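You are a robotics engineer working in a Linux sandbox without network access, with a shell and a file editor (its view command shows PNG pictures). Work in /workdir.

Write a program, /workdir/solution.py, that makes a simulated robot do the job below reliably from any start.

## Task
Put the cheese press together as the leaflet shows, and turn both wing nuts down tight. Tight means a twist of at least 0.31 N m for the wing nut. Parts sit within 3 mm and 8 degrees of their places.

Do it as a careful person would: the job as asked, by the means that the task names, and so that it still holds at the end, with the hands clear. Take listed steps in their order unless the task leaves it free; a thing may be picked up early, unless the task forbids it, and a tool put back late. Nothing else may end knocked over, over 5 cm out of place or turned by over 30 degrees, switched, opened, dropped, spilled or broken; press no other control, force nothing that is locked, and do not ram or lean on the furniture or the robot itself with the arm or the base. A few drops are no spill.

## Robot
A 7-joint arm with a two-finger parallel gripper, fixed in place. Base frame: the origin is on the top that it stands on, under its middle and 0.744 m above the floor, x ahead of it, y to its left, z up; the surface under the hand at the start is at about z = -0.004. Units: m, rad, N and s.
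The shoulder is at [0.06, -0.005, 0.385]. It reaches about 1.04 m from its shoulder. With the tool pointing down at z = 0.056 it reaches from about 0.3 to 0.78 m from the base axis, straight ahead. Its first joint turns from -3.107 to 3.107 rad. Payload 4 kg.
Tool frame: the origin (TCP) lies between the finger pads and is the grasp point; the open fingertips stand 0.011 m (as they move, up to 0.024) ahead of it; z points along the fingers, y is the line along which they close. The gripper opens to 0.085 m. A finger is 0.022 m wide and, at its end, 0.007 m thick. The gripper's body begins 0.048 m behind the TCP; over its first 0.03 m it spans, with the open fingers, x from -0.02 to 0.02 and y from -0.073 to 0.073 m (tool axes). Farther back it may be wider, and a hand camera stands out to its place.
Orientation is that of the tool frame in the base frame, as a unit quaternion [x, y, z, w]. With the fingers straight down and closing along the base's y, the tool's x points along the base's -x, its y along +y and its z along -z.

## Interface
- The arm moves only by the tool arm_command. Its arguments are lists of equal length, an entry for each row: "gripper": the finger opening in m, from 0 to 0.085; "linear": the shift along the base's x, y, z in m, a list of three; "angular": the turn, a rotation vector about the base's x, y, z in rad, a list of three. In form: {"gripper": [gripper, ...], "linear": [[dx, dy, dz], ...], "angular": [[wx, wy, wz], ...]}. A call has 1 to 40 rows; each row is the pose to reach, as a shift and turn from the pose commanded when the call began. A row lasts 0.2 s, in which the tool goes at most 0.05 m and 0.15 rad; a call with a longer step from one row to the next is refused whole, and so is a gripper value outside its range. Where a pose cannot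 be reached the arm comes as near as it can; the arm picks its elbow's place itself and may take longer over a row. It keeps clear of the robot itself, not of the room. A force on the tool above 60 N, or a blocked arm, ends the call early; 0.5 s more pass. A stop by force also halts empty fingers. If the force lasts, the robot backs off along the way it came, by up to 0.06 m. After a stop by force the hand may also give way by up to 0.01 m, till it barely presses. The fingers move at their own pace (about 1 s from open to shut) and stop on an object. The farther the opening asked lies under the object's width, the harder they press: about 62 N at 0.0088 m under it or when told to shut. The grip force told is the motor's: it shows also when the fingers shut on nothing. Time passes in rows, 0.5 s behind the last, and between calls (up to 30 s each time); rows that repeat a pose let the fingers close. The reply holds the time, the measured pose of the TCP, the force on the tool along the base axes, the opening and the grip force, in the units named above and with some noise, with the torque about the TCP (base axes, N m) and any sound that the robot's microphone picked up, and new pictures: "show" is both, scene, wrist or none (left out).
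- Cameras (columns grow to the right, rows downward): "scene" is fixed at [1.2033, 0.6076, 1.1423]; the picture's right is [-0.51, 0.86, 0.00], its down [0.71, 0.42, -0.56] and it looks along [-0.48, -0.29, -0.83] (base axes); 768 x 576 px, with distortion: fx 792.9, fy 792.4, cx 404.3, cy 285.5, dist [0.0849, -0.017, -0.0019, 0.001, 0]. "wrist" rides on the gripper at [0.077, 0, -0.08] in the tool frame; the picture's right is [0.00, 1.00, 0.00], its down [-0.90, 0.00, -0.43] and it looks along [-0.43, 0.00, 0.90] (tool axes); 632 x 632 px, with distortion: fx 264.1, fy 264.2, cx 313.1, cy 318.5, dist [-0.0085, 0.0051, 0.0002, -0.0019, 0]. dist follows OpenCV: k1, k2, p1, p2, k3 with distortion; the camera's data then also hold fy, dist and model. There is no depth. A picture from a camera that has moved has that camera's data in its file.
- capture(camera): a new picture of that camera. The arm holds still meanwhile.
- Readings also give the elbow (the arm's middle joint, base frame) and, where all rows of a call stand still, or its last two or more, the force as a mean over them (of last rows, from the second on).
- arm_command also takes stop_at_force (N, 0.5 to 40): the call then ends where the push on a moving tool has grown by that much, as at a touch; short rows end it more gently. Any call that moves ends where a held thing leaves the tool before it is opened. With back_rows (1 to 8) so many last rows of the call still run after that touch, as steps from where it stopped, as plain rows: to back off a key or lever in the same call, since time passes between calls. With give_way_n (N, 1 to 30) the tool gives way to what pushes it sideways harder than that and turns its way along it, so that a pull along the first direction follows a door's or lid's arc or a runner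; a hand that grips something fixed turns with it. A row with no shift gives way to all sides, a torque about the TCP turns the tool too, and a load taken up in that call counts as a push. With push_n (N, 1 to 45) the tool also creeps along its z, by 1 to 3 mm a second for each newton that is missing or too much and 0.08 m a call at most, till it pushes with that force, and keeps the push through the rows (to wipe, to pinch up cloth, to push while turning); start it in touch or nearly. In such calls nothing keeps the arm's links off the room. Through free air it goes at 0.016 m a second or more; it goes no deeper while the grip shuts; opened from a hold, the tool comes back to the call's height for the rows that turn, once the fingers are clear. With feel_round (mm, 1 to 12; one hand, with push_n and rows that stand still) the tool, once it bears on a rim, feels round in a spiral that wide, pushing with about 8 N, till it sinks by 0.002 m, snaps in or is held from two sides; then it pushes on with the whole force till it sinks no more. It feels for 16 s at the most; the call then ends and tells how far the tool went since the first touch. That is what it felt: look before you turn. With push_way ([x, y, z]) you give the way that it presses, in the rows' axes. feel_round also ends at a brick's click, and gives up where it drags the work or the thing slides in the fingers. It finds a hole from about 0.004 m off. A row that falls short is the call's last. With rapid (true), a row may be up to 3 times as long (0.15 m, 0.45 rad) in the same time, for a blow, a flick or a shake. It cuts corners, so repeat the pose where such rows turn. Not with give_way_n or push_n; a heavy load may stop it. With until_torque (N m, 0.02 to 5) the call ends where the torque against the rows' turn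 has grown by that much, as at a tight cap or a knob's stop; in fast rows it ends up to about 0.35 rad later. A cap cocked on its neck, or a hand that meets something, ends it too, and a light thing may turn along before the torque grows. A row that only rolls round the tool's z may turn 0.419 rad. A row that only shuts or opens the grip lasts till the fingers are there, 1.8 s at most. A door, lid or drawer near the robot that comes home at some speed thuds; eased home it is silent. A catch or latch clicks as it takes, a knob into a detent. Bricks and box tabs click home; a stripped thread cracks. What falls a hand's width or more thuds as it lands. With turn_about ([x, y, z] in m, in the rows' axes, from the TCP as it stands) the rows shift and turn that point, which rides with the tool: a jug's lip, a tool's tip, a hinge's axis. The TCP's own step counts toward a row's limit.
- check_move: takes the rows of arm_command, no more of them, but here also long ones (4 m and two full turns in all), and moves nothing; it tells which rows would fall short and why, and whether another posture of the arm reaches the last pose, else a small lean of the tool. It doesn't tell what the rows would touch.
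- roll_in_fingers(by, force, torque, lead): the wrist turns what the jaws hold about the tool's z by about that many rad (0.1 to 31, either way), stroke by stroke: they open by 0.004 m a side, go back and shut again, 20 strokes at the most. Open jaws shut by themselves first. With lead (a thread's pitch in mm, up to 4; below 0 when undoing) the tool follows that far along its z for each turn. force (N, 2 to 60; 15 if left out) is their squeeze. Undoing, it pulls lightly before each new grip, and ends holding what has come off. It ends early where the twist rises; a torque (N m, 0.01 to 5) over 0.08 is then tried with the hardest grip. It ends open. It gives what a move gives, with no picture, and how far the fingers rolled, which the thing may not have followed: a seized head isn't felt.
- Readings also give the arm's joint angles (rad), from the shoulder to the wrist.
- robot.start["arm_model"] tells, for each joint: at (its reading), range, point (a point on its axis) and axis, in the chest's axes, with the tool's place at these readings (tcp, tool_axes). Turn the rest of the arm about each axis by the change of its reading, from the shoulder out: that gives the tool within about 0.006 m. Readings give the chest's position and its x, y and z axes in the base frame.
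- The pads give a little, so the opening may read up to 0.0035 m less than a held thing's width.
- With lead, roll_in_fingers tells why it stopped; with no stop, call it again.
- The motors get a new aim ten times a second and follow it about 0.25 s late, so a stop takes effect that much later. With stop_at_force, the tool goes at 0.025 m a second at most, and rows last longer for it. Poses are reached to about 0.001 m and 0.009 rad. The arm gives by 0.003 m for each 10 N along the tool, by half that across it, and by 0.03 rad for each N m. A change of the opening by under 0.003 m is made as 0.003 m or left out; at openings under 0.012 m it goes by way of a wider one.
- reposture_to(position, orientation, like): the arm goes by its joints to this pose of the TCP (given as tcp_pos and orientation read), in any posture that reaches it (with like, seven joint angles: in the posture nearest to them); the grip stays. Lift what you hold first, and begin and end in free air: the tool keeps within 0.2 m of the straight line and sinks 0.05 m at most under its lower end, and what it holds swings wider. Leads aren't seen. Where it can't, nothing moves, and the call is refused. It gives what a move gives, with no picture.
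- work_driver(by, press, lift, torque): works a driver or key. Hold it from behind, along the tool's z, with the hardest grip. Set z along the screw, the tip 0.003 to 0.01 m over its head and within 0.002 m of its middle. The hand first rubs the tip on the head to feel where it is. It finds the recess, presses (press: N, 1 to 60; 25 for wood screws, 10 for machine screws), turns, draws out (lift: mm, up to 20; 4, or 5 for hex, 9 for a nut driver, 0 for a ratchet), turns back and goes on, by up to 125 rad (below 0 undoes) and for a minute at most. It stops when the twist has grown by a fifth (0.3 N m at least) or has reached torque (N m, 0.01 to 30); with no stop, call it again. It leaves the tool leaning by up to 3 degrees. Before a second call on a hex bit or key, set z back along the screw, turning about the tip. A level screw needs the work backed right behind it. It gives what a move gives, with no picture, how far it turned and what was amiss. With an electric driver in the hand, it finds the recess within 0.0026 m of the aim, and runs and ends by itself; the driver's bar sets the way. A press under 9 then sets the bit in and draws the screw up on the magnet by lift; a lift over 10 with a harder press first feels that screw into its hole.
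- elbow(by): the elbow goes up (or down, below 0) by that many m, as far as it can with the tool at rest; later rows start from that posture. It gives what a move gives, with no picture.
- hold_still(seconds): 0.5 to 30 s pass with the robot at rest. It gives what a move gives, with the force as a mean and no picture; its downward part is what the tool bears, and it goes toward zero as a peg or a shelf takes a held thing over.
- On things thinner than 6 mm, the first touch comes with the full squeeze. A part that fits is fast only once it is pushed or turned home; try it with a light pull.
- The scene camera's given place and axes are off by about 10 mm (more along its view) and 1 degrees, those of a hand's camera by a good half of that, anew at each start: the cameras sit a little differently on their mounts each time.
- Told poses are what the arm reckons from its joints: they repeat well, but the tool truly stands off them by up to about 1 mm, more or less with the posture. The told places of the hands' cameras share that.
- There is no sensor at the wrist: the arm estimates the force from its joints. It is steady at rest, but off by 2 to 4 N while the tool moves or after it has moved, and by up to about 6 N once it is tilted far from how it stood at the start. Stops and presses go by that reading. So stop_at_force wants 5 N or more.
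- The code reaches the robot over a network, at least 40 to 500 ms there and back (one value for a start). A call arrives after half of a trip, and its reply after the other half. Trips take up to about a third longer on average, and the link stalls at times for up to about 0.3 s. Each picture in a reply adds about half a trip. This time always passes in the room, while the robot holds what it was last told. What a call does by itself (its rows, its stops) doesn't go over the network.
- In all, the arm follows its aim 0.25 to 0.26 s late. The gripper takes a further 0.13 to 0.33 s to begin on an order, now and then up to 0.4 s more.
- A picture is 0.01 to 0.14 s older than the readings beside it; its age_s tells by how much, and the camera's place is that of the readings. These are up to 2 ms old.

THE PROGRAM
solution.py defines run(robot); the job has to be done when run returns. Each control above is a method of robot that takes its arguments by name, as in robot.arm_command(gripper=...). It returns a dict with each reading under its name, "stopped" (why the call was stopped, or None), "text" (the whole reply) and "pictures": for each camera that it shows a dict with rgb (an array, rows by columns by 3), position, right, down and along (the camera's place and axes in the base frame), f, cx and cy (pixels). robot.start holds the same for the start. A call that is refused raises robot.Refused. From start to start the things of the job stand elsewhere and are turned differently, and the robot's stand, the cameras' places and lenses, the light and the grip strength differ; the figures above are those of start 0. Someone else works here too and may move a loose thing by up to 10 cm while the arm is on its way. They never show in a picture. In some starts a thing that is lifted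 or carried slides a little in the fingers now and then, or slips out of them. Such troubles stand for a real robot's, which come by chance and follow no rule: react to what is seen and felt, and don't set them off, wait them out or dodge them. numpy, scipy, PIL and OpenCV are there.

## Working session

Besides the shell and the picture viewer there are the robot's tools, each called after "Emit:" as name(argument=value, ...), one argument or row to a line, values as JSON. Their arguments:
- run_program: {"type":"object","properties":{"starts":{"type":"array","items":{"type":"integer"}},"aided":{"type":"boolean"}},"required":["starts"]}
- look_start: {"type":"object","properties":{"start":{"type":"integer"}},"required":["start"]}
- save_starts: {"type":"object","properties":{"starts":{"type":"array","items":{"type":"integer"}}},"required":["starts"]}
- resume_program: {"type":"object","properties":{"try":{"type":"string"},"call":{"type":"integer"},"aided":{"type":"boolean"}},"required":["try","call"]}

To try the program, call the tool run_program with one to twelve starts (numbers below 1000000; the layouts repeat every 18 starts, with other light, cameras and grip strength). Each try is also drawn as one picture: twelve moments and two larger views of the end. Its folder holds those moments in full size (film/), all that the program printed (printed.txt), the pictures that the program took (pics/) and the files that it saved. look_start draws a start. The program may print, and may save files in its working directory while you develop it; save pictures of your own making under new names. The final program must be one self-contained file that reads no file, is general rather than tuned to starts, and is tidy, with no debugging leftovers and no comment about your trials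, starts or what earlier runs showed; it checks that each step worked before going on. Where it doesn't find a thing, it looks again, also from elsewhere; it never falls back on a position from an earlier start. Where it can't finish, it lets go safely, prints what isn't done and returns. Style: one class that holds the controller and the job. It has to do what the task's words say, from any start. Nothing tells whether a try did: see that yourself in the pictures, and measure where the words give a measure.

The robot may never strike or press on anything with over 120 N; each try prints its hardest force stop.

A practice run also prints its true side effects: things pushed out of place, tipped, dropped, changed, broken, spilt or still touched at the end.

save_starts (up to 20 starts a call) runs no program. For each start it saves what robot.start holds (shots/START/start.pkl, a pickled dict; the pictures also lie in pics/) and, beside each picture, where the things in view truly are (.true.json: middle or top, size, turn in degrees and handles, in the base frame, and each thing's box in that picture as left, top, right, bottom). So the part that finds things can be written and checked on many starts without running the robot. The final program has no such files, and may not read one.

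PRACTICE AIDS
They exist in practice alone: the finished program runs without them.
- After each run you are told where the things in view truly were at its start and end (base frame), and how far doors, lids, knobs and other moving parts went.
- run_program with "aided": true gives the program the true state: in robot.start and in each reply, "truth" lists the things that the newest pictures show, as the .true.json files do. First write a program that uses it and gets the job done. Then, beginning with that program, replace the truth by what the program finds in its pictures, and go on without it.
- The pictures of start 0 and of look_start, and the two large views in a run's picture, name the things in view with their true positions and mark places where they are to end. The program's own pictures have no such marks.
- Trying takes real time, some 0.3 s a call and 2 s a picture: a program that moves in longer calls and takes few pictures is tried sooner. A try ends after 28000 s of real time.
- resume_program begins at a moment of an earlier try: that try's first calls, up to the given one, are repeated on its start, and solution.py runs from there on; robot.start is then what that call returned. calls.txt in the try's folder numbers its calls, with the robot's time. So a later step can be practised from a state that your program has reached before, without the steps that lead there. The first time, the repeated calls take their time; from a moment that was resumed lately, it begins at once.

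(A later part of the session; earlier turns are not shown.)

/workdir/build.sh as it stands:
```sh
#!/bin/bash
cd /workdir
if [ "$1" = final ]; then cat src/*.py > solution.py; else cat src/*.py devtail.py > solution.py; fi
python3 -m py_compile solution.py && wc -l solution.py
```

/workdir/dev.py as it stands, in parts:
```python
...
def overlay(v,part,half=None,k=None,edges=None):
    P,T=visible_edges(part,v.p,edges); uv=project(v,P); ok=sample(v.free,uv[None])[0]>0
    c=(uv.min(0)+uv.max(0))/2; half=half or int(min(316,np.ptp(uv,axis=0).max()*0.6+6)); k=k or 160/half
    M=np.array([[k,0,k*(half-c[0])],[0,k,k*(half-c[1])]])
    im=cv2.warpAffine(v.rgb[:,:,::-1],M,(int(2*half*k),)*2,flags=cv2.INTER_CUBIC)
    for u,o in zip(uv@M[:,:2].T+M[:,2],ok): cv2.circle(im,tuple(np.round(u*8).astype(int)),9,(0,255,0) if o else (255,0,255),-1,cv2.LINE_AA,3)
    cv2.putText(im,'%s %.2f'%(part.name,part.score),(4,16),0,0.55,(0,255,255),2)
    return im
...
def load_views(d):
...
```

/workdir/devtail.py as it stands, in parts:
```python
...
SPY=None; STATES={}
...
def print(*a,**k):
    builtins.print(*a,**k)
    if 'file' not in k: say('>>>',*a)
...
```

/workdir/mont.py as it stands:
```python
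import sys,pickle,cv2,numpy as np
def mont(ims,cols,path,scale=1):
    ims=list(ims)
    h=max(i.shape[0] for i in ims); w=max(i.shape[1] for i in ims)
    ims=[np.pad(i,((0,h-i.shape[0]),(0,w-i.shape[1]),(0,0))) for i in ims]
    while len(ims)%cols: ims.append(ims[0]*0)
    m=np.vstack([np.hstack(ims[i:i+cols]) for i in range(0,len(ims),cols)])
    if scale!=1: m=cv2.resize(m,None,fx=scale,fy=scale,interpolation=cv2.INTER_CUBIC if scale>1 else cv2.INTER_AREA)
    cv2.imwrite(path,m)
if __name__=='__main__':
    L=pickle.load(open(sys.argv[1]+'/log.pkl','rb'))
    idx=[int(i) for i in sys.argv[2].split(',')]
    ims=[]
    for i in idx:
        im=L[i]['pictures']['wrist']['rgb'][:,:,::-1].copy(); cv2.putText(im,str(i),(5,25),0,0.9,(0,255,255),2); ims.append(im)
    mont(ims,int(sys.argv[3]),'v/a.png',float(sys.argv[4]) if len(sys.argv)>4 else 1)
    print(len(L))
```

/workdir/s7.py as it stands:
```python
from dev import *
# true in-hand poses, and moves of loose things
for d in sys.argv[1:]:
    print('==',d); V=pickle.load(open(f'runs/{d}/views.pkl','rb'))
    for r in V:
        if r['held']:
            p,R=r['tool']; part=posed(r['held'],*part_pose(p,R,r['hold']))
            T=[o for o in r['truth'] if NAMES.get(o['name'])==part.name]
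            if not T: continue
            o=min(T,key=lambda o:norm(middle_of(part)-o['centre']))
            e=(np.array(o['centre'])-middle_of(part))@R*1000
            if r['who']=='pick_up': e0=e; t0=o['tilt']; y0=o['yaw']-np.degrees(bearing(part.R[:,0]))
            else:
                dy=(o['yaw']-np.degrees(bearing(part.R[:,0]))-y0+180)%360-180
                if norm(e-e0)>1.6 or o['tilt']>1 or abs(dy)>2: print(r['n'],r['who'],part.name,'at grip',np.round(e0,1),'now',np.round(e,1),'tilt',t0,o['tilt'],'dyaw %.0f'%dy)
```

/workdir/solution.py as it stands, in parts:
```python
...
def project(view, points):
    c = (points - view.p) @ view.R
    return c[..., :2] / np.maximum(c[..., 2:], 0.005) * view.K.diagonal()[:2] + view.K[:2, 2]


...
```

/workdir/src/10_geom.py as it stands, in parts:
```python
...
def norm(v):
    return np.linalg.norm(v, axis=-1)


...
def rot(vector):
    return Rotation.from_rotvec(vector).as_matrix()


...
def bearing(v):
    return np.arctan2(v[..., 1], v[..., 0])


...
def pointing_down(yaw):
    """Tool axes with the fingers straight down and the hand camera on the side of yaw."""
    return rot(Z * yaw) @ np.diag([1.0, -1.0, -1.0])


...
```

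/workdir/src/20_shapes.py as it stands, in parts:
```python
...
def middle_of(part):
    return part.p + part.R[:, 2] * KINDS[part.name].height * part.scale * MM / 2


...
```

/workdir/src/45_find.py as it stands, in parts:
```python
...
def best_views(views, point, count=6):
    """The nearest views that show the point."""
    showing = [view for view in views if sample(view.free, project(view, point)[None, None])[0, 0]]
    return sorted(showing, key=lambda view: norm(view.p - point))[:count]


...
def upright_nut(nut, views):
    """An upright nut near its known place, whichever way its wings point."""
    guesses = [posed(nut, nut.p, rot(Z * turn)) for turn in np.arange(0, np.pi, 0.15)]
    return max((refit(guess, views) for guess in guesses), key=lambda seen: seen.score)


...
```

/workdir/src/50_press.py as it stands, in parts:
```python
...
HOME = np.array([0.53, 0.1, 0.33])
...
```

```bash
cd /workdir; for s in 0 6; do echo "--- $s"; grep -B4 -A1 -m3 ">>>" runs/028_start$s/log.txt | cut -c1-150; done; echo --- 7; grep -B6 -A6 -m2 ">>>" runs/028_start7/log.txt | cut -c1-150; for s in 8; do echo "--- $s"; grep -B6 -m1 ">>>" runs/028_start$s/log.txt | cut -c1-150; done; echo --- 9;  grep -B4 -A42 -m1 ">>>" runs/028_start9/log.txt | cut -c1-150; echo --- 11;  grep -B8 -A3 -m2 ">>>" runs/028_start11/log.txt | cut -c1-150; grep -h "  !" runs/028*/log.txt | cut -c1-150 | grep -v STOP
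```

```text
--- 0
[259]   seated True sc 0.59 [2.6 1.8 0. ] (err [-0.1  1.1  2.3] yaw -60 tilt 0)
[259] ===== ('top bar', 0) t 493.1
[263] found top bar [768.6  28.7   1.9] yaw 169 tilt 0 sc 0.67 (err [0.6 0.7 0.9] yaw -11 tilt 0)
[263]   pick direct True lean 8 skew 0 yaw -11 p [ 2.9 -0.  26.7]
[265] >>> Trouble: the top bar is no longer where it was
[265] RECOVER t 509.8
--
[429]   seated True sc 0.60 [-0.  -1.   4.2] (err [ 0.9  0.2 -2.7] yaw -142 tilt 0)
[432]   straddle nut [354.  228.1 205.5] yaw 37 tilt 0 sc 0.60 (err [ 1.  -0.9  1.5] yaw -142 tilt 0)
[462]   straddle nut [533.1 230.1 205.5] yaw 16 tilt 0 sc 0.34 (err [ 1.1 -0.9  2.5] yaw 26 tilt 0)
[469]   stroke True depth 3.07 w 0.0364 q [ 0.52  0.7   0.13  1.49 -0.11  0.96 -0.03]
[471] >>> Trouble: the nut is not seen on its rod
[471] RECOVER t 901.3
--- 6
[520]   stroke True depth 10.51 w 0.0444 q [ 0.47  0.63 -0.    1.65  0.01  0.86  0.32]
[525]   straddle nut [494.6 220.9 195.4] yaw 136 tilt 0 sc 0.32 (err [0.6 1.9 0.4] yaw -37 tilt 0)
[527]   stroke True depth 10.52 w 0.018 q [ 0.28  0.65 -0.3   1.64  0.24  0.89  1.19]
[535]   twist 0.85
[539] >>> Trouble: the nut is not seen on its rod
[539] RECOVER t 1240.1
[557] SURVEY []
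[559] >>> Trouble: the nut is not seen on its rod
[559] RECOVER t 1284.9
[577] SURVEY []
[579] >>> Trouble: the nut is not seen on its rod
[579] RECOVER t 1328.3
--- 7
[58] ===== ('pan', 0) t 143.6
[62] found pan [377.4 -69.3   5. ] yaw 0 tilt 0 sc 0.69 (err [-0.6  0.7  1. ] yaw -42 tilt 0)
[62]   pick direct True lean 0 skew 0 yaw -30 p [-31.1 -53.9  35.2]
[70]   held w 3.2 (2.4) hold [-31.  -53.9  35.6] q [-0.4   0.81  0.01  2.31 -0.11  0.02 -0.01]
[74]   aim [ 516.3 -214.5   61.4] stand [ 557.6 -168. ] 138.27 deg sc 0.58 q [-0.28  0.58  0.26  1.52 -0.17  1.06 -0.14]
[78]   aim [ 516.3 -214.8   61.4] stand [ 557.5 -168.2] 138.39 deg sc 0.56 q [-0.33  0.91  0.18  1.66 -0.26  0.6  -0.08]
[291] >>> Trouble: the pan doesn't go in
[291] RECOVER t 387.9
[293]   set down pan [ 300. -150.    5.] yaw 0 tilt 0 sc 0.00
[314] SURVEY [('pan', 0.61), ('mou', 0.59), ('fol', 0.61), ('pus', 0.58), ('pre', 0.59), ('top', 0.64), ('spr', 0.67), ('spr', 0.6), ('nut', 0.51), ('
[318] found pan [ 300.1 -150.5    5. ] yaw 0 tilt 0 sc 0.65 (err [0.1 1.5 1. ] yaw -39 tilt 0)
[318] ===== ('pan', 0) t 442.2
[322] found pan [ 300.1 -150.5    5. ] yaw 0 tilt 0 sc 0.64 (err [0.1 1.5 1. ] yaw -39 tilt 0)
--
[488] ===== ('spring', -1) t 733.6
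[506] SURVEY [('top', 0.63), ('spr', 0.62), ('nut', 0.52), ('nut', 0.44), ('col', 0.66), ('col', 0.66)]
[510] found spring [221.8  69.7  14.9] yaw 0 tilt 0 sc 0.45 (err [-1.2 -0.3  0.9] yaw 65 tilt 0)
[510]   pick direct True lean -16 skew 0 yaw 30 p [ 4.2  2.4 43.1]
[518]   held w 17.6 (18.2) hold [ 4.3  2.5 43.1] q [ 0.41  0.84 -0.04  2.45  0.4   0.14 -0.32]
[520]    ! STOP the held thing left the tool; the commanded pose is now the measured one
[520] >>> Trouble: the spring slipped out of the fingers
[520] RECOVER t 787.1
[537] SURVEY [('top', 0.64), ('spr', 0.54), ('nut', 0.54), ('nut', 0.44), ('col', 0.67), ('col', 0.64)]
[537] ===== ('spring', -1) t 812.0
[543] found spring [230.9  42.9  14.9] yaw 0 tilt 0 sc 0.47 (err [-1.1 -0.1  0.9] yaw -153 tilt 180)
[543]   pick direct True lean -16 skew 0 yaw 15 p [ 4.7  1.2 43.1]
[553]   held w 18.3 (18.2) hold [ 5.   1.3 43.2] q [ 0.21  0.84 -0.04  2.45  0.28  0.14 -0.27]
--- 8
[342]   set down nut [667.9 142.9   4.8] yaw -45 tilt 119 sc 0.00
[350] found nut [667.9 143.3   4.8] yaw -44 tilt 119 sc 0.57 (err [-0.1 -0.7  0.8] yaw -44 tilt 119)
[350]   pick direct True lean 58 skew -0 yaw 46 p [ 0.  19.8 18.3]
[363]   held w 44.4 (44.5) hold [ 0.  19.6 18.5] q [-0.25  1.27 -0.16  1.82  0.99 -0.86  0.04]
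[363]   set down nut [598.4  71.2  11.3] yaw -23 tilt 21 sc 0.00
[365] REFUSED reposture_to it found no way there; nothing moved
[365] >>> Trouble: it found no way there; nothing moved
--- 9
[192] found spring [537.  367.7  14.3] yaw 0 tilt 0 sc 0.77 (err [-0.   0.7  0.3] yaw 57 tilt 0)
[192]   pick direct True lean 0 skew 0 yaw 15 p [ 0.  0. 41.]
[200]   held w 18.2 (18.3) hold [ 0.1  0.  41.6] q [ 0.64  1.09 -0.03  1.23  0.04  0.82 -0.42]
[201]    ! STOP stopped in row 5: the held thing left the tool; the commanded pose is now the measured one
[201] >>> Trouble: the spring slipped out of the fingers
[201] RECOVER t 441.0
[220] SURVEY [('top', 0.63), ('spr', 0.57), ('spr', 0.53), ('nut', 0.5), ('nut', 0.48), ('col', 0.63), ('col', 0.62)]
[220] ===== ('spring', 1) t 475.4
[228] found spring [580.9 382.4  14.3] yaw 0 tilt 0 sc 0.71 (err [-0.1  0.4  0.3] yaw -74 tilt 0)
[228]   pick direct True lean 0 skew 0 yaw 60 p [ 0.  0. 41.]
[236]   held w 18.5 (18.3) hold [-0.1 -0.1 41.2] q [ 0.51  1.21 -0.3   0.99  0.34  0.99  0.23]
[238]   aim [422.3 143.8 180.7] stand [351.3  81.8] 41.11 deg sc 0.52 q [ 0.18  0.37 -0.26  1.88  0.12  0.92 -0.04]
[241]   aim [422.2 144.  180.7] stand [351.2  81.9] 41.16 deg sc 0.55 q [ 0.19  0.4  -0.25  1.92  0.14  0.84 -0.06]
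[244]   lowered: off [-0.5 -0.  -2.6]
[247]   seated True sc 0.50 [1.1 0.7 0. ] (err [0.2 0.1 1.6] yaw -109 tilt 0)
[247] ===== ('spring', -1) t 534.3
[265] SURVEY [('top', 0.61), ('spr', 0.53), ('nut', 0.48), ('nut', 0.48), ('col', 0.62), ('col', 0.6)]
[269] found spring [565.9 357.2   3.4] yaw 64 tilt 90 sc 0.42 (err [-0.1  0.2  0.4] yaw 65 tilt 90)
[269]   pick direct False lean 0 skew 0 yaw -26 p [-0.  15.5 26.3]
[278]   held w 18.5 (18.3) hold [ 0.  14.9 26.3] q [ 0.63  1.15  0.06  1.13 -0.07  0.86 -1.01]
[278]   set down spring [660.8 210.8   3.4] yaw -45 tilt 90 sc 0.00
[287] found spring [660.8 210.9   3.4] yaw 135 tilt 90 sc 0.51 (err [-0.2 -0.1  0.4] yaw -45 tilt 90)
[287]   pick direct False lean 0 skew 0 yaw 45 p [-0.  15.5 26.3]
[297]   held w 18.5 (18.3) hold [ 0.  15.8 26. ] q [ 0.26  1.21 -0.2   1.02  0.24  0.93  0.31]
[297]   set down spring [660.8 210.8   3.4] yaw -45 tilt 90 sc 0.00
[307] found spring [662.3 212.9   3.4] yaw 136 tilt 90 sc 0.49 (err [1.3 1.9 0.4] yaw 135 tilt 90)
[307]   pick direct False lean 0 skew -0 yaw 46 p [ 0.  15.5 26.3]
[317]   held w 18.5 (18.3) hold [-0.  15.2 26.6] q [ 0.26  1.22 -0.19  1.01  0.22  0.94  0.32]
[317]   set down spring [660.8 210.8   3.4] yaw -45 tilt 90 sc 0.00
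[327] found spring [662.  211.8   3.4] yaw 135 tilt 90 sc 0.50 (err [-0.  -0.2  0.4] yaw -45 tilt 90)
[327]   pick direct False lean 0 skew -0 yaw 45 p [ 0.  15.5 26.3]
[336]   held w 18.5 (18.3) hold [-0.  15.1 26.3] q [ 0.27  1.21 -0.18  1.01  0.21  0.93  0.31]
[336]   set down spring [660.8 210.8   3.4] yaw -45 tilt 90 sc 0.00
[345] found spring [658.8 209.7   3.4] yaw 134 tilt 90 sc 0.53 (err [-1.2 -0.3  0.4] yaw 135 tilt 90)
[345]   pick direct False lean 0 skew 0 yaw 44 p [-0.  15.5 26.3]
[356]   held w 18.5 (18.3) hold [-0.  15.9 26.1] q [ 0.26  1.21 -0.18  1.02  0.2   0.94  0.33]
[356]   set down spring [660.8 210.8   3.4] yaw -45 tilt 90 sc 0.00
[366] found spring [660.  209.3   3.4] yaw 135 tilt 90 sc 0.53 (err [0.  0.3 0.4] yaw -45 tilt 90)
[366]   pick direct False lean 0 skew -0 yaw 45 p [-0.  15.5 26.3]
[378]   held w 18.5 (18.3) hold [-0.  15.3 26.5] q [ 0.27  1.21 -0.17  1.02  0.2   0.93  0.33]
[378]   set down spring [660.8 210.8   3.4] yaw -45 tilt 90 sc 0.00
[383] >>> Trouble: the spring cannot be brought into a good grip
[383] RECOVER t 836.6
[403] SURVEY [('top', 0.62), ('spr', 0.55), ('nut', 0.49), ('nut', 0.48), ('col', 0.64), ('col', 0.6)]
[403] ===== ('spring', -1) t 879.0
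[407] found spring [660.  210.1   3.4] yaw 135 tilt 90 sc 0.48 (err [-1.  -0.9  0.4] yaw 135 tilt 90)
[407]   pick direct False lean 0 skew 0 yaw 45 p [ 0.  15.5 26.3]
--- 11
[207] ===== ('spring', 1) t 399.8
[212] found spring [772.1  81.5  18.8] yaw 0 tilt 0 sc 0.78 (err [ 0.1  0.5 -0.2] yaw -16 tilt 0)
[212]   pick direct True lean 8 skew 0 yaw -45 p [-1.6  1.6 41.6]
[220]   held w 17.2 (17.5) hold [-1.5  1.5 41.8] q [ 0.26  1.29  0.3   0.74 -0.21  1.05 -0.87]
[222]   aim [331.2  36.4 180.3] stand [422.1  36.1] 178.59 deg sc 0.53 q [-0.29  0.11 -0.29  2.26 -0.16  0.75  1.4 ]
[225]   aim [331.2  36.4 180.3] stand [422.1  36.3] 178.69 deg sc 0.53 q [-0.28  0.17 -0.29  2.3  -0.15  0.66  1.4 ]
[227]   lowered: off [ 0.   0.2 -3.2]
[230]   seated False sc 0.52 [2.9 6.5 0. ] (err [-0.3  0.3  0.8] yaw 104 tilt 0)
[230] >>> Trouble: the spring is not seen on its seat
[230] RECOVER t 444.7
[248] SURVEY [('top', 0.59), ('spr', 0.69), ('nut', 0.51), ('nut', 0.47), ('col', 0.68), ('col', 0.66)]
[252]   seated True sc 0.38 [ 1.6 -0.1  0. ] (err [-0.1  0.2  0.8] yaw 104 tilt 0)
--
[347]   lowered: off [ 0.6  0.3 -2.6]
[350]   seated True sc 0.62 [0.5 0.1 0. ] (err [0.4 0.2 0.7] yaw 70 tilt 0)
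[350] ===== ('nut', 1) t 644.5
[354] found nut [460.9 -95.7   7. ] yaw 167 tilt 119 sc 0.50 (err [-0.1  0.3 -0. ] yaw 167 tilt 119)
[354]   pick direct False lean 0 skew 0 yaw -103 p [-0.  15.5  8.5]
[364]   held w 44.4 (44.3) hold [-0.  15.8  9. ] q [-0.06  0.89  0.24  1.98 -0.57  0.34 -1.05]
[364]   set down nut [ 665. -100.    7.] yaw -90 tilt 119 sc 0.00
[365]    ! STOP stopped in row 6: the held thing left the tool; the commanded pose is now the measured one
[365] >>> Trouble: the nut slipped out of the fingers
[365] RECOVER t 676.5
[385] SURVEY [('nut', 0.51), ('nut', 0.48)]
[385] ===== ('nut', 1) t 711.6
```

```bash
cd /workdir && cat > s9.py <<'EOF'
from dev import *
# crops round the true place of a named thing: run name calls...
def crop(v,c,half,k=None):
    uv=project(v,np.array(c)); k=k or 160/half
    M=np.array([[k,0,k*(half-uv[0])],[0,k,k*(half-uv[1])]])
    return cv2.warpAffine(v.rgb[:,:,::-1],M,(320,320),flags=cv2.INTER_CUBIC)
def state_at(d,n): return pickle.loads(pickle.load(open(f'runs/{d}/states.pkl','rb'))[n])
if __name__=='__main__':
    rows=[]
    for d,ns in (('028_start0',(460,470)),('028_start6',(522,539,559))):
        V=load_views(d); L=[n for n,v in V.items() if v.info.who=='straddle'][:6]; print(L)
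        row=[]
        for n in L[:4]:
            v=V[n]; s=state_at(d,n); nut=min(s['nuts'].values(),key=lambda a:norm(a.part.p-v.tool[0]))
            seen=upright_nut(nut.part,[v]); row.append(overlay(v,seen,half=80))
            print(n,middle_of(nut.part),middle_of(seen),np.degrees(bearing(seen.R[:,0])),[(o['centre'],o['yaw']) for o in v.info.truth if o['name'] in('wing nut','cheese press stand')],v.tool[0])
        rows.append(np.hstack(row))
    cv2.imwrite('v/a1.png',np.vstack(rows))
EOF
python3 s9.py
```

```text
[430, 460, 471, 491, 496, 527]
430 [0.3539 0.2282 0.2055] [0.354  0.2281 0.2055] 37.19646681879076 [([0.442, 0.23, 0.096], -179.0), ([0.353, 0.229, 0.204], -142.0), ([0.532, 0.231, 0.203], 26.0)] [0.3542 0.2284 0.2567]
460 [0.5327 0.23   0.2055] [0.5331 0.2301 0.2055] 15.956565001678785 [([0.442, 0.23, 0.096], -179.0), ([0.353, 0.229, 0.199], -141.0), ([0.532, 0.231, 0.203], 26.0)] [0.533  0.2303 0.2605]
471 [0.5331 0.2301 0.2044] [0.5327 0.2299 0.2044] 173.8799739825643 [([0.442, 0.23, 0.096], -179.0), ([0.353, 0.229, 0.199], -141.0), ([0.532, 0.231, 0.202], 168.0)] [0.5336 0.2297 0.2173]
491 [0.354  0.2281 0.201 ] [0.353 0.23  0.201] 39.60070482074634 [([0.442, 0.23, 0.096], -179.0), ([0.353, 0.229, 0.199], -141.0), ([0.532, 0.231, 0.202], 168.0)] [0.354  0.2277 0.2569]
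[441, 471, 522, 539, 559, 579]
441 [0.3133 0.2128 0.204 ] [0.3133 0.2129 0.204 ] 39.431758075626945 [([0.404, 0.217, 0.092], -178.0), ([0.495, 0.221, 0.203], -153.0), ([0.313, 0.213, 0.204], -140.0)] [0.3138 0.2126 0.2548]
471 [0.4956 0.2206 0.204 ] [0.495  0.2214 0.204 ] 26.868344302964456 [([0.404, 0.217, 0.092], -178.0), ([0.495, 0.221, 0.203], -153.0), ([0.313, 0.213, 0.2], -139.0)] [0.4953 0.2203 0.2585]
522 [0.495  0.2214 0.1954] [0.4946 0.2208 0.1954] 136.17589856201124 [([0.403, 0.219, 0.092], 179.0), ([0.494, 0.219, 0.195], -37.0), ([0.311, 0.22, 0.2], -142.0)] [0.4959 0.2211 0.2102]
539 [0.3133 0.2129 0.1995] [0.3125 0.2127 0.1995] 165.75552265620604 [([0.403, 0.219, 0.092], 179.0), ([0.494, 0.219, 0.195], -45.0), ([0.311, 0.22, 0.2], -142.0)] [0.3135 0.2128 0.2534]
```

View /workdir/v/a1.png

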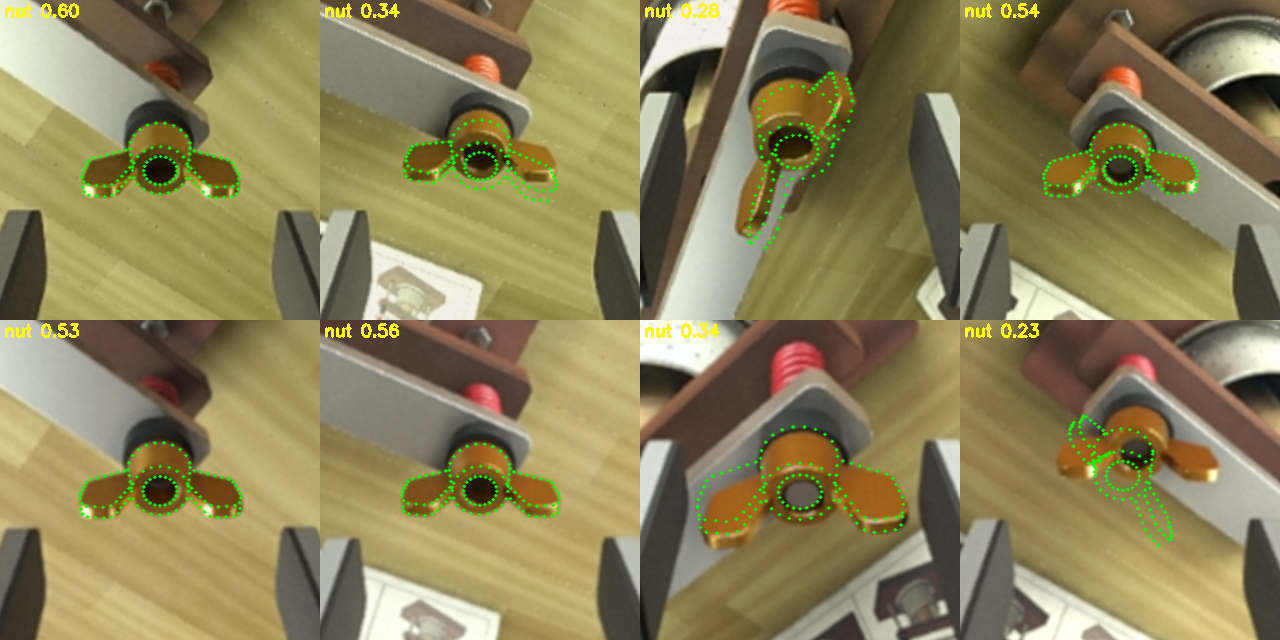

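```bash
cd /workdir && awk '$1>=362 && $1<=367' runs/028_start8/dev_calls.txt | cut -c1-200; grep -B3 -m1 REFUSED runs/028_start9/log.txt | cut -c1-170; awk '$1>=500 && $1<=503' runs/028_start9/dev_calls.txt | cut -c1-200;  awk '$1>=77 && $1<=92' runs/028_start7/dev_calls.txt | cut -c1-130; python3 s7.py 028_start{0,2,6,7,8,9,11,12} | grep -v collar; cat > s10.py <<'EOF'
from s9 import *
V=load_views('028_start11'); c=np.array([0.47,-0.101,0.008])
vs=best_views([v for n,v in V.items() if 365<n<420],c,4)
print([o for o in vs[0].info.truth if o['name']=='wing nut'])
row1=np.hstack([crop(v,c,50) for v in vs])
V=load_views('028_start7'); ns=[n for n in V if 66<n<80]; print(ns)
for n in ns: print([o for o in V[n].info.truth if o['name'] in('whey pan','cheese press stand')])
row2=np.hstack([cv2.resize(V[n].rgb[:,:,::-1],(426,426)) for n in ns[:3]]+[np.zeros((426,2,3),np.uint8)])
cv2.imwrite('v/a1.png',np.vstack([row1,row2]))
EOF
python3 s10.py
cat > devopts.py <<'EOF'
RESUME=None
def main(job):
    p0,R0,q0=job.p,job.R,list(job.joints)
    job.opening=0.034
    def tr(tag,p,R,like):
        try:
            k=dict(like=like) if like else {}
            r=SPY.reposture_to(position=list(map(float,p)),orientation=Rotation.from_matrix(R).as_quat().tolist(),**k); print(tag,'ok',np.round(r['joint angles'],2))
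            try: SPY.reposture_to(position=list(map(float,p0)),orientation=Rotation.from_matrix(R0).as_quat().tolist(),like=q0)
            except Exception as e: print('   no way back',e)
        except Exception as e: print(tag,e)
    out=0.21; L=[out,0.5,0,1.45,0,1.2,0]
    print(np.round(q0,2))
    tr('home',HOME,pointing_down(out),L)
    yaw=bearing(R0[:,0])
    for lean in (0.8,0.6,0.4,0.2,0):
        R=pointing_down(yaw)@rot(Y*lean); tr('lean %.1f'%lean,p0,R,L)
    tr('home nolike',HOME,pointing_down(out),None)
    tr('home yaw',HOME,pointing_down(yaw),L)
    tr('home low',HOME-Z*0.08,pointing_down(out),L)
EOF
./build.sh
```

```text
363 arm_command 3 {} t 680.7 [0.6572, 0.1318, 0.0385] F [-0.2, 1.4, -0.5] T [-0.01, -0.25, -0.24] w 0.0444 62.9 q [-0.25  1.27 -0.16  1.82  0.99 -0.86  0.04]  
364 arm_command 9 {} t 683.1 [0.6566, 0.1315, 0.3711] F [-0.3, 0.7, -0.1] T [0.06, -0.15, -0.11] w 0.0444 62.4 q [-0.35  0.51 -0.29  1.86  1.68 -0.63 -1.  ]  
366 arm_command 1 {} t 684.4 [0.6564, 0.1316, 0.3703] F [-0.3, 0.8, -0.3] T [0.05, -0.14, -0.1] w 0.0444 62.6 q [-0.35  0.51 -0.29  1.86  1.68 -0.63 -1.  ]  
[490]   pick direct True lean 50 skew 0 yaw 45 p [-0.  15.3 36.2]
[504]   held w 18.5 (18.3) hold [ 0.  15.3 35.6] q [-0.02  1.18 -0.12  1.84  0.77 -0.7  -0.01]
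[504]   set down spring [475.  275.   14.3] yaw -23 tilt 0 sc 0.00
[506] REFUSED reposture_to it found no way there; nothing moved
500 arm_command 1 {} t 1094.4 [0.651, 0.2, 0.0186] F [1.7, 0.7, -0.2] T [-0.14, -0.15, -0.04] w 0.0327 0.1 q [-0.01  1.22 -0.11  1.82  0.76 -0.73  0.01]  
501 arm_command 2 {} t 1096.6 [0.651, 0.2, 0.0187] F [1.85, 1.15, -0.11] T [-0.26, 0.07, 0.01] w 0.0185 62.7 q [-0.01  1.22 -0.11  1.82  0.76 -0.73  0.01]  
503 arm_command 3 {} t 1098.4 [0.6514, 0.1997, 0.0393] F [1.1, 1.4, -0.9] T [-0.31, -0.12, -0.12] w 0.0185 63.2 q [-0.02  1.18 -0.12  1.85  0.77 -0.7  -0.01]  
77 arm_command 10 {'stop_at_force': 10} t 181.8 [0.5169, -0.2139, 0.0733] F [0.2, -0.4, -0.9] T [0.05, -0.02, 0.2] w 0.0028 32.6 q
79 arm_command 1 {} t 182.7 [0.5167, -0.2139, 0.0731] F [0.2, -0.3, -1.0] T [0.04, -0.01, 0.2] w 0.0028 33.1 q [-0.33  0.91  0.18 
80 arm_command 1 {} t 183.5 [0.5167, -0.2142, 0.0732] F [1.0, -0.7, -0.9] T [0.14, 0.11, 0.11] w 0.0028 32.5 q [-0.32  0.9   0.18 
81 arm_command 1 {} t 184.2 [0.5165, -0.2143, 0.0737] F [1.3, -1.4, -0.4] T [0.1, 0.24, 0.0] w 0.0028 32.7 q [-0.33  0.91  0.18  1
82 arm_command 7 {'stop_at_force': 7} t 186.3 [0.5166, -0.2146, 0.0641] F [1.8, -2.5, -0.4] T [0.32, 0.21, 0.07] w 0.0028 32.5 q [
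83 arm_command 3 {'stop_at_force': 7} t 187.6 [0.5162, -0.2146, 0.0641] F [0.1, -1.4, 0.8] T [0.19, 0.1, 0.09] w 0.0028 32.9 q [-0
84 arm_command 1 {} t 188.4 [0.5163, -0.2145, 0.067] F [-0.1, -2.0, -0.6] T [0.24, 0.01, 0.0] w 0.0028 32.8 q [-0.33  0.92  0.18  
85 arm_command 1 {} t 189.1 [0.5174, -0.2154, 0.0666] F [-0.1, -2.2, -0.3] T [0.36, -0.04, 0.11] w 0.0028 33.0 q [-0.33  0.92  0.1
86 arm_command 4 {'stop_at_force': 7} t 190.6 [0.5175, -0.2152, 0.0643] F [0.1, -1.7, 0.8] T [0.18, -0.1, 0.1] w 0.0028 32.9 q [-0
87 arm_command 3 {'stop_at_force': 7} t 191.8 [0.5176, -0.2153, 0.0643] F [-0.3, -1.3, 0.9] T [0.15, -0.03, 0.11] w 0.0028 32.9 q 
88 arm_command 1 {} t 192.6 [0.5173, -0.2153, 0.0668] F [-0.5, -0.7, -1.4] T [-0.01, -0.02, 0.03] w 0.0028 32.8 q [-0.33  0.92  0.
89 arm_command 1 {} t 193.3 [0.5168, -0.2134, 0.0675] F [0.3, -1.7, -0.9] T [0.29, 0.0, 0.09] w 0.0028 33.1 q [-0.33  0.92  0.18  
90 arm_command 1 {} t 194.1 [0.5169, -0.2135, 0.0674] F [0.6, -1.9, -0.6] T [0.3, 0.01, 0.09] w 0.0028 32.8 q [-0.34  0.92  0.18  
91 arm_command 1 {} t 194.8 [0.5169, -0.2144, 0.0667] F [0.3, -2.4, -0.8] T [0.29, 0.1, 0.09] w 0.0028 33.2 q [-0.33  0.92  0.18  
92 arm_command 4 {'stop_at_force': 7} t 196.1 [0.517, -0.2141, 0.0642] F [-0.8, -2.1, 0.5] T [0.26, -0.14, 0.1] w 0.0028 32.3 q [-
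== 028_start0
== 028_start2
103 aim mould at grip [-1.9 -0.  -1.3] now [-1.1 -1.2 -2.5] tilt 0 0 dyaw -0
179 aim pressure bar at grip [ 0.3  1.4 -1.2] now [ 0.2 -0.4 -1. ] tilt 0 1 dyaw -1
182 aim pressure bar at grip [ 0.3  1.4 -1.2] now [-0.3 -0.5 -1.8] tilt 0 0 dyaw -0
380 aim nut at grip [-2.3  0.2 -1.6] now [-0.4 -1.2 -1.8] tilt 0 1 dyaw -1
383 aim nut at grip [-2.3  0.2 -1.6] now [-0.3 -1.9 -1.4] tilt 0 1 dyaw -1
410 aim nut at grip [-0.1  0.9 -1.6] now [ 0.7 -0.6 -1.3] tilt 0 0 dyaw 0
413 aim nut at grip [-0.1  0.9 -1.6] now [-0.  -1.9 -2.1] tilt 0 0 dyaw 0
== 028_start6
== 028_start7
74 aim pan at grip [1.2 1.2 1. ] now [0.7 2.8 9.1] tilt 0 5 dyaw 2
78 aim pan at grip [1.2 1.2 1. ] now [1.3 2.2 8. ] tilt 0 4 dyaw 3
452 aim pressure bar at grip [-0.3  0.4  1. ] now [0.5 0.8 5.3] tilt 0 0 dyaw -0
457 aim pressure bar at grip [-0.3  0.4  1. ] now [0.6 1.  5.2] tilt 0 0 dyaw 0
557 aim spring at grip [1.3 0.1 0.6] now [0.9 0.6 0.3] tilt 180 180 dyaw -1
563 aim spring at grip [1.3 0.1 0.6] now [0.1 0.9 0.4] tilt 180 180 dyaw -1
585 aim top bar at grip [-0.8  0.2  0.8] now [0.6 0.8 3. ] tilt 0 0 dyaw 0
589 aim top bar at grip [-0.8  0.2  0.8] now [0.2 0.1 2.6] tilt 0 0 dyaw -0
741 aim nut at grip [0.  0.5 0.8] now [-0.7  0.1  3. ] tilt 0 0 dyaw 1
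744 aim nut at grip [0.  0.5 0.8] now [-1.3 -0.7  2.3] tilt 0 0 dyaw 0
== 028_start8
== 028_start9
== 028_start11
75 aim pan at grip [-0.2 -0.4  0.3] now [-0.  -0.9  0.7] tilt 0 1 dyaw 3
== 028_start12
[{'name': 'wing nut', 'centre': [0.47, -0.101, 0.008], 'size': [0.044, 0.019, 0.023], 'yaw': 173.0, 'tilt': 97, 'foot_top_z': [-0.003, 0.019]}, {'name': 'wing nut', 'centre': [0.732, 0.013, 0.011], 'size': [0.044, 0.019, 0.023], 'yaw': 178.0, 'tilt': 0, 'foot_top_z': [0.0, 0.023]}]
[69, 74, 78]
[{'name': 'cheese press stand', 'centre': [0.557, -0.17, 0.1], 'size': [0.249, 0.149, 0.211], 'yaw': -42.0, 'tilt': 0, 'foot_top_z': [-0.006, 0.205]}, {'name': 'whey pan', 'centre': [0.378, -0.071, 0.004], 'size': [0.127, 0.127, 0.02], 'yaw': -42.0, 'tilt': 0, 'foot_top_z': [-0.006, 0.014]}]
[{'name': 'cheese press stand', 'centre': [0.557, -0.17, 0.1], 'size': [0.249, 0.149, 0.211], 'yaw': -42.0, 'tilt': 0, 'foot_top_z': [-0.006, 0.205]}, {'name': 'whey pan', 'centre': [0.555, -0.171, 0.236], 'size': [0.127, 0.127, 0.02], 'yaw': -51.0, 'tilt': 5, 'foot_top_z': [0.221, 0.252]}]
[{'name': 'cheese press stand', 'centre': [0.557, -0.17, 0.1], 'size': [0.249, 0.149, 0.211], 'yaw': -42.0, 'tilt': 0, 'foot_top_z': [-0.006, 0.205]}, {'name': 'whey pan', 'centre': [0.558, -0.17, 0.04], 'size': [0.127, 0.127, 0.02], 'yaw': -51.0, 'tilt': 4, 'foot_top_z': [0.024, 0.055]}]
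1583 solution.py
```

View /workdir/v/a1.png

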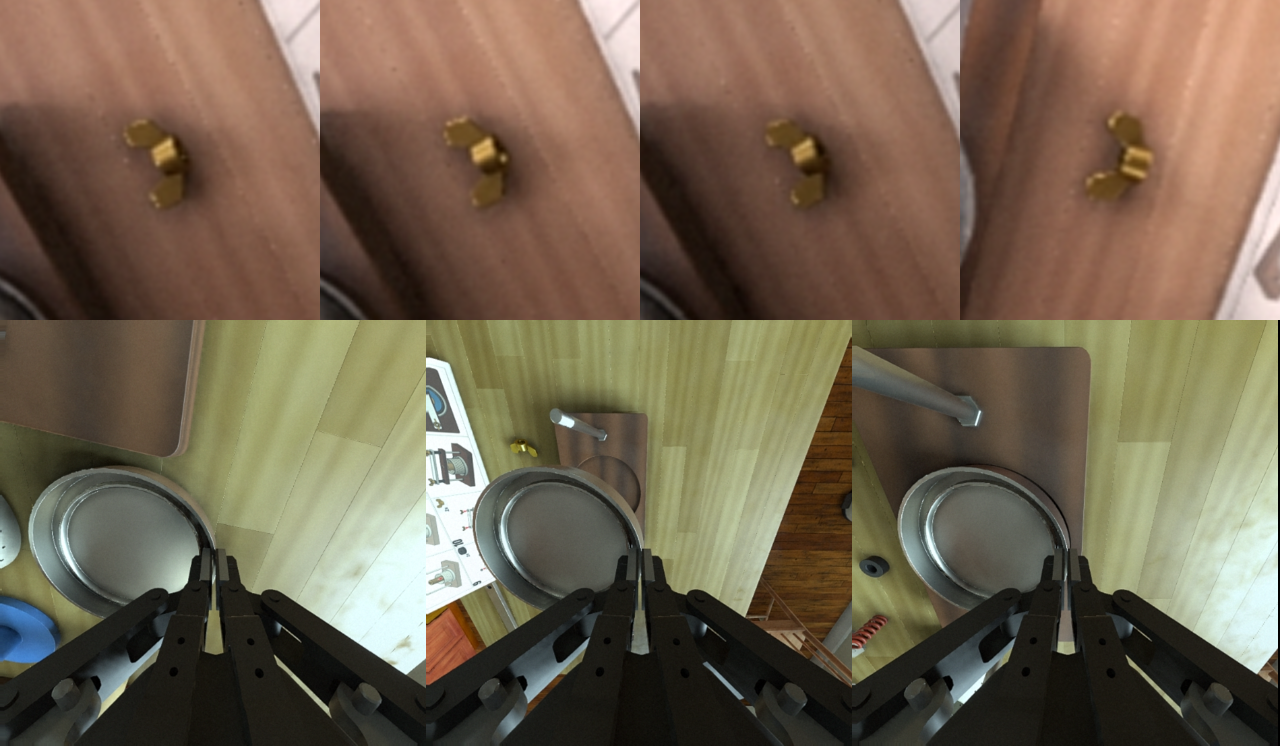

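Emit:
resume_program(
  try="028_start8",
  call=364,
  aided=true,
)

```text
start 8: the program ran to its end; ended at 684 s after 9 calls; force stops 0; side effects: cheese press nut1 is still touched; picture: runs/029_start8/film.png
truly, at the start (base frame, m): cheese press stand middle [0.382, 0.117, 0.098], turned -175.0 degrees; whey pan middle [0.577, 0.178, 0.006], turned -175.0 degrees; cheese mould middle [0.582, 0.049, 0.031], turned 6.0 degrees; follower disc middle [0.707, 0.069, 0.022], turned -175.0 degrees; pusher block middle [0.468, -0.026, 0.039], turned 8.0 degrees; pressure bar middle [0.803, 0.119, 0.006], turned 98.0 degrees; top bar middle [0.768, -0.035, 0.002], turned 11.0 degrees; coil spring middle [0.763, 0.114, 0.016], turned 95.0 degrees; thrust collar middle [0.74, 0.175, 0.001], turned 99.0 degrees; coil spring middle [0.747, 0.012, 0.016], turned -85.0 degrees; thrust collar middle [0.577, 0.178, 0.005], turned 95.0 degrees; wing nut middle [0.729, 0.241, 0.004], turned -109.0 degrees; wing nut middle [0.687, 0.164, 0.004], turned 29.0 degrees; cheese press leaflet middle [0.384, -0.186, 0.125], turned -180.0 degrees
truly, at the end (base frame, m): cheese press stand middle [0.382, 0.117, 0.098], turned -175.0 degrees; whey pan middle [0.381, 0.117, 0.036], turned -170.0 degrees; cheese mould middle [0.382, 0.117, 0.065], turned 27.0 degrees; follower disc middle [0.382, 0.116, 0.059], turned -110.0 degrees; pusher block middle [0.382, 0.117, 0.085], turned 59.0 degrees; pressure bar middle [0.382, 0.116, 0.127], turned -175.0 degrees; top bar middle [0.382, 0.116, 0.178], turned 5.0 degrees; coil spring middle [0.472, 0.124, 0.155], turned 100.0 degrees; thrust collar middle [0.292, 0.109, 0.188], turned 88.0 degrees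; coil spring middle [0.292, 0.109, 0.155], turned 11.0 degrees; thrust collar middle [0.473, 0.125, 0.188], turned 100.0 degrees; wing nut middle [0.729, 0.241, 0.004], turned -109.0 degrees; wing nut middle [0.668, 0.144, 0.356], turned -44.0 degrees
[-0.35  0.51 -0.29  1.86  1.68 -0.63 -1.  ]
home it found no way there; nothing moved
lean 0.8 it found no way there; nothing moved
lean 0.6 it found no way there; nothing moved
lean 0.4 it found no way there; nothing moved
lean 0.2 it found no way there; nothing moved
lean 0.0 it found no way there; nothing moved
home nolike it found no way there; nothing moved
home yaw it found no way there; nothing moved
home low it found no way there; nothing moved
```

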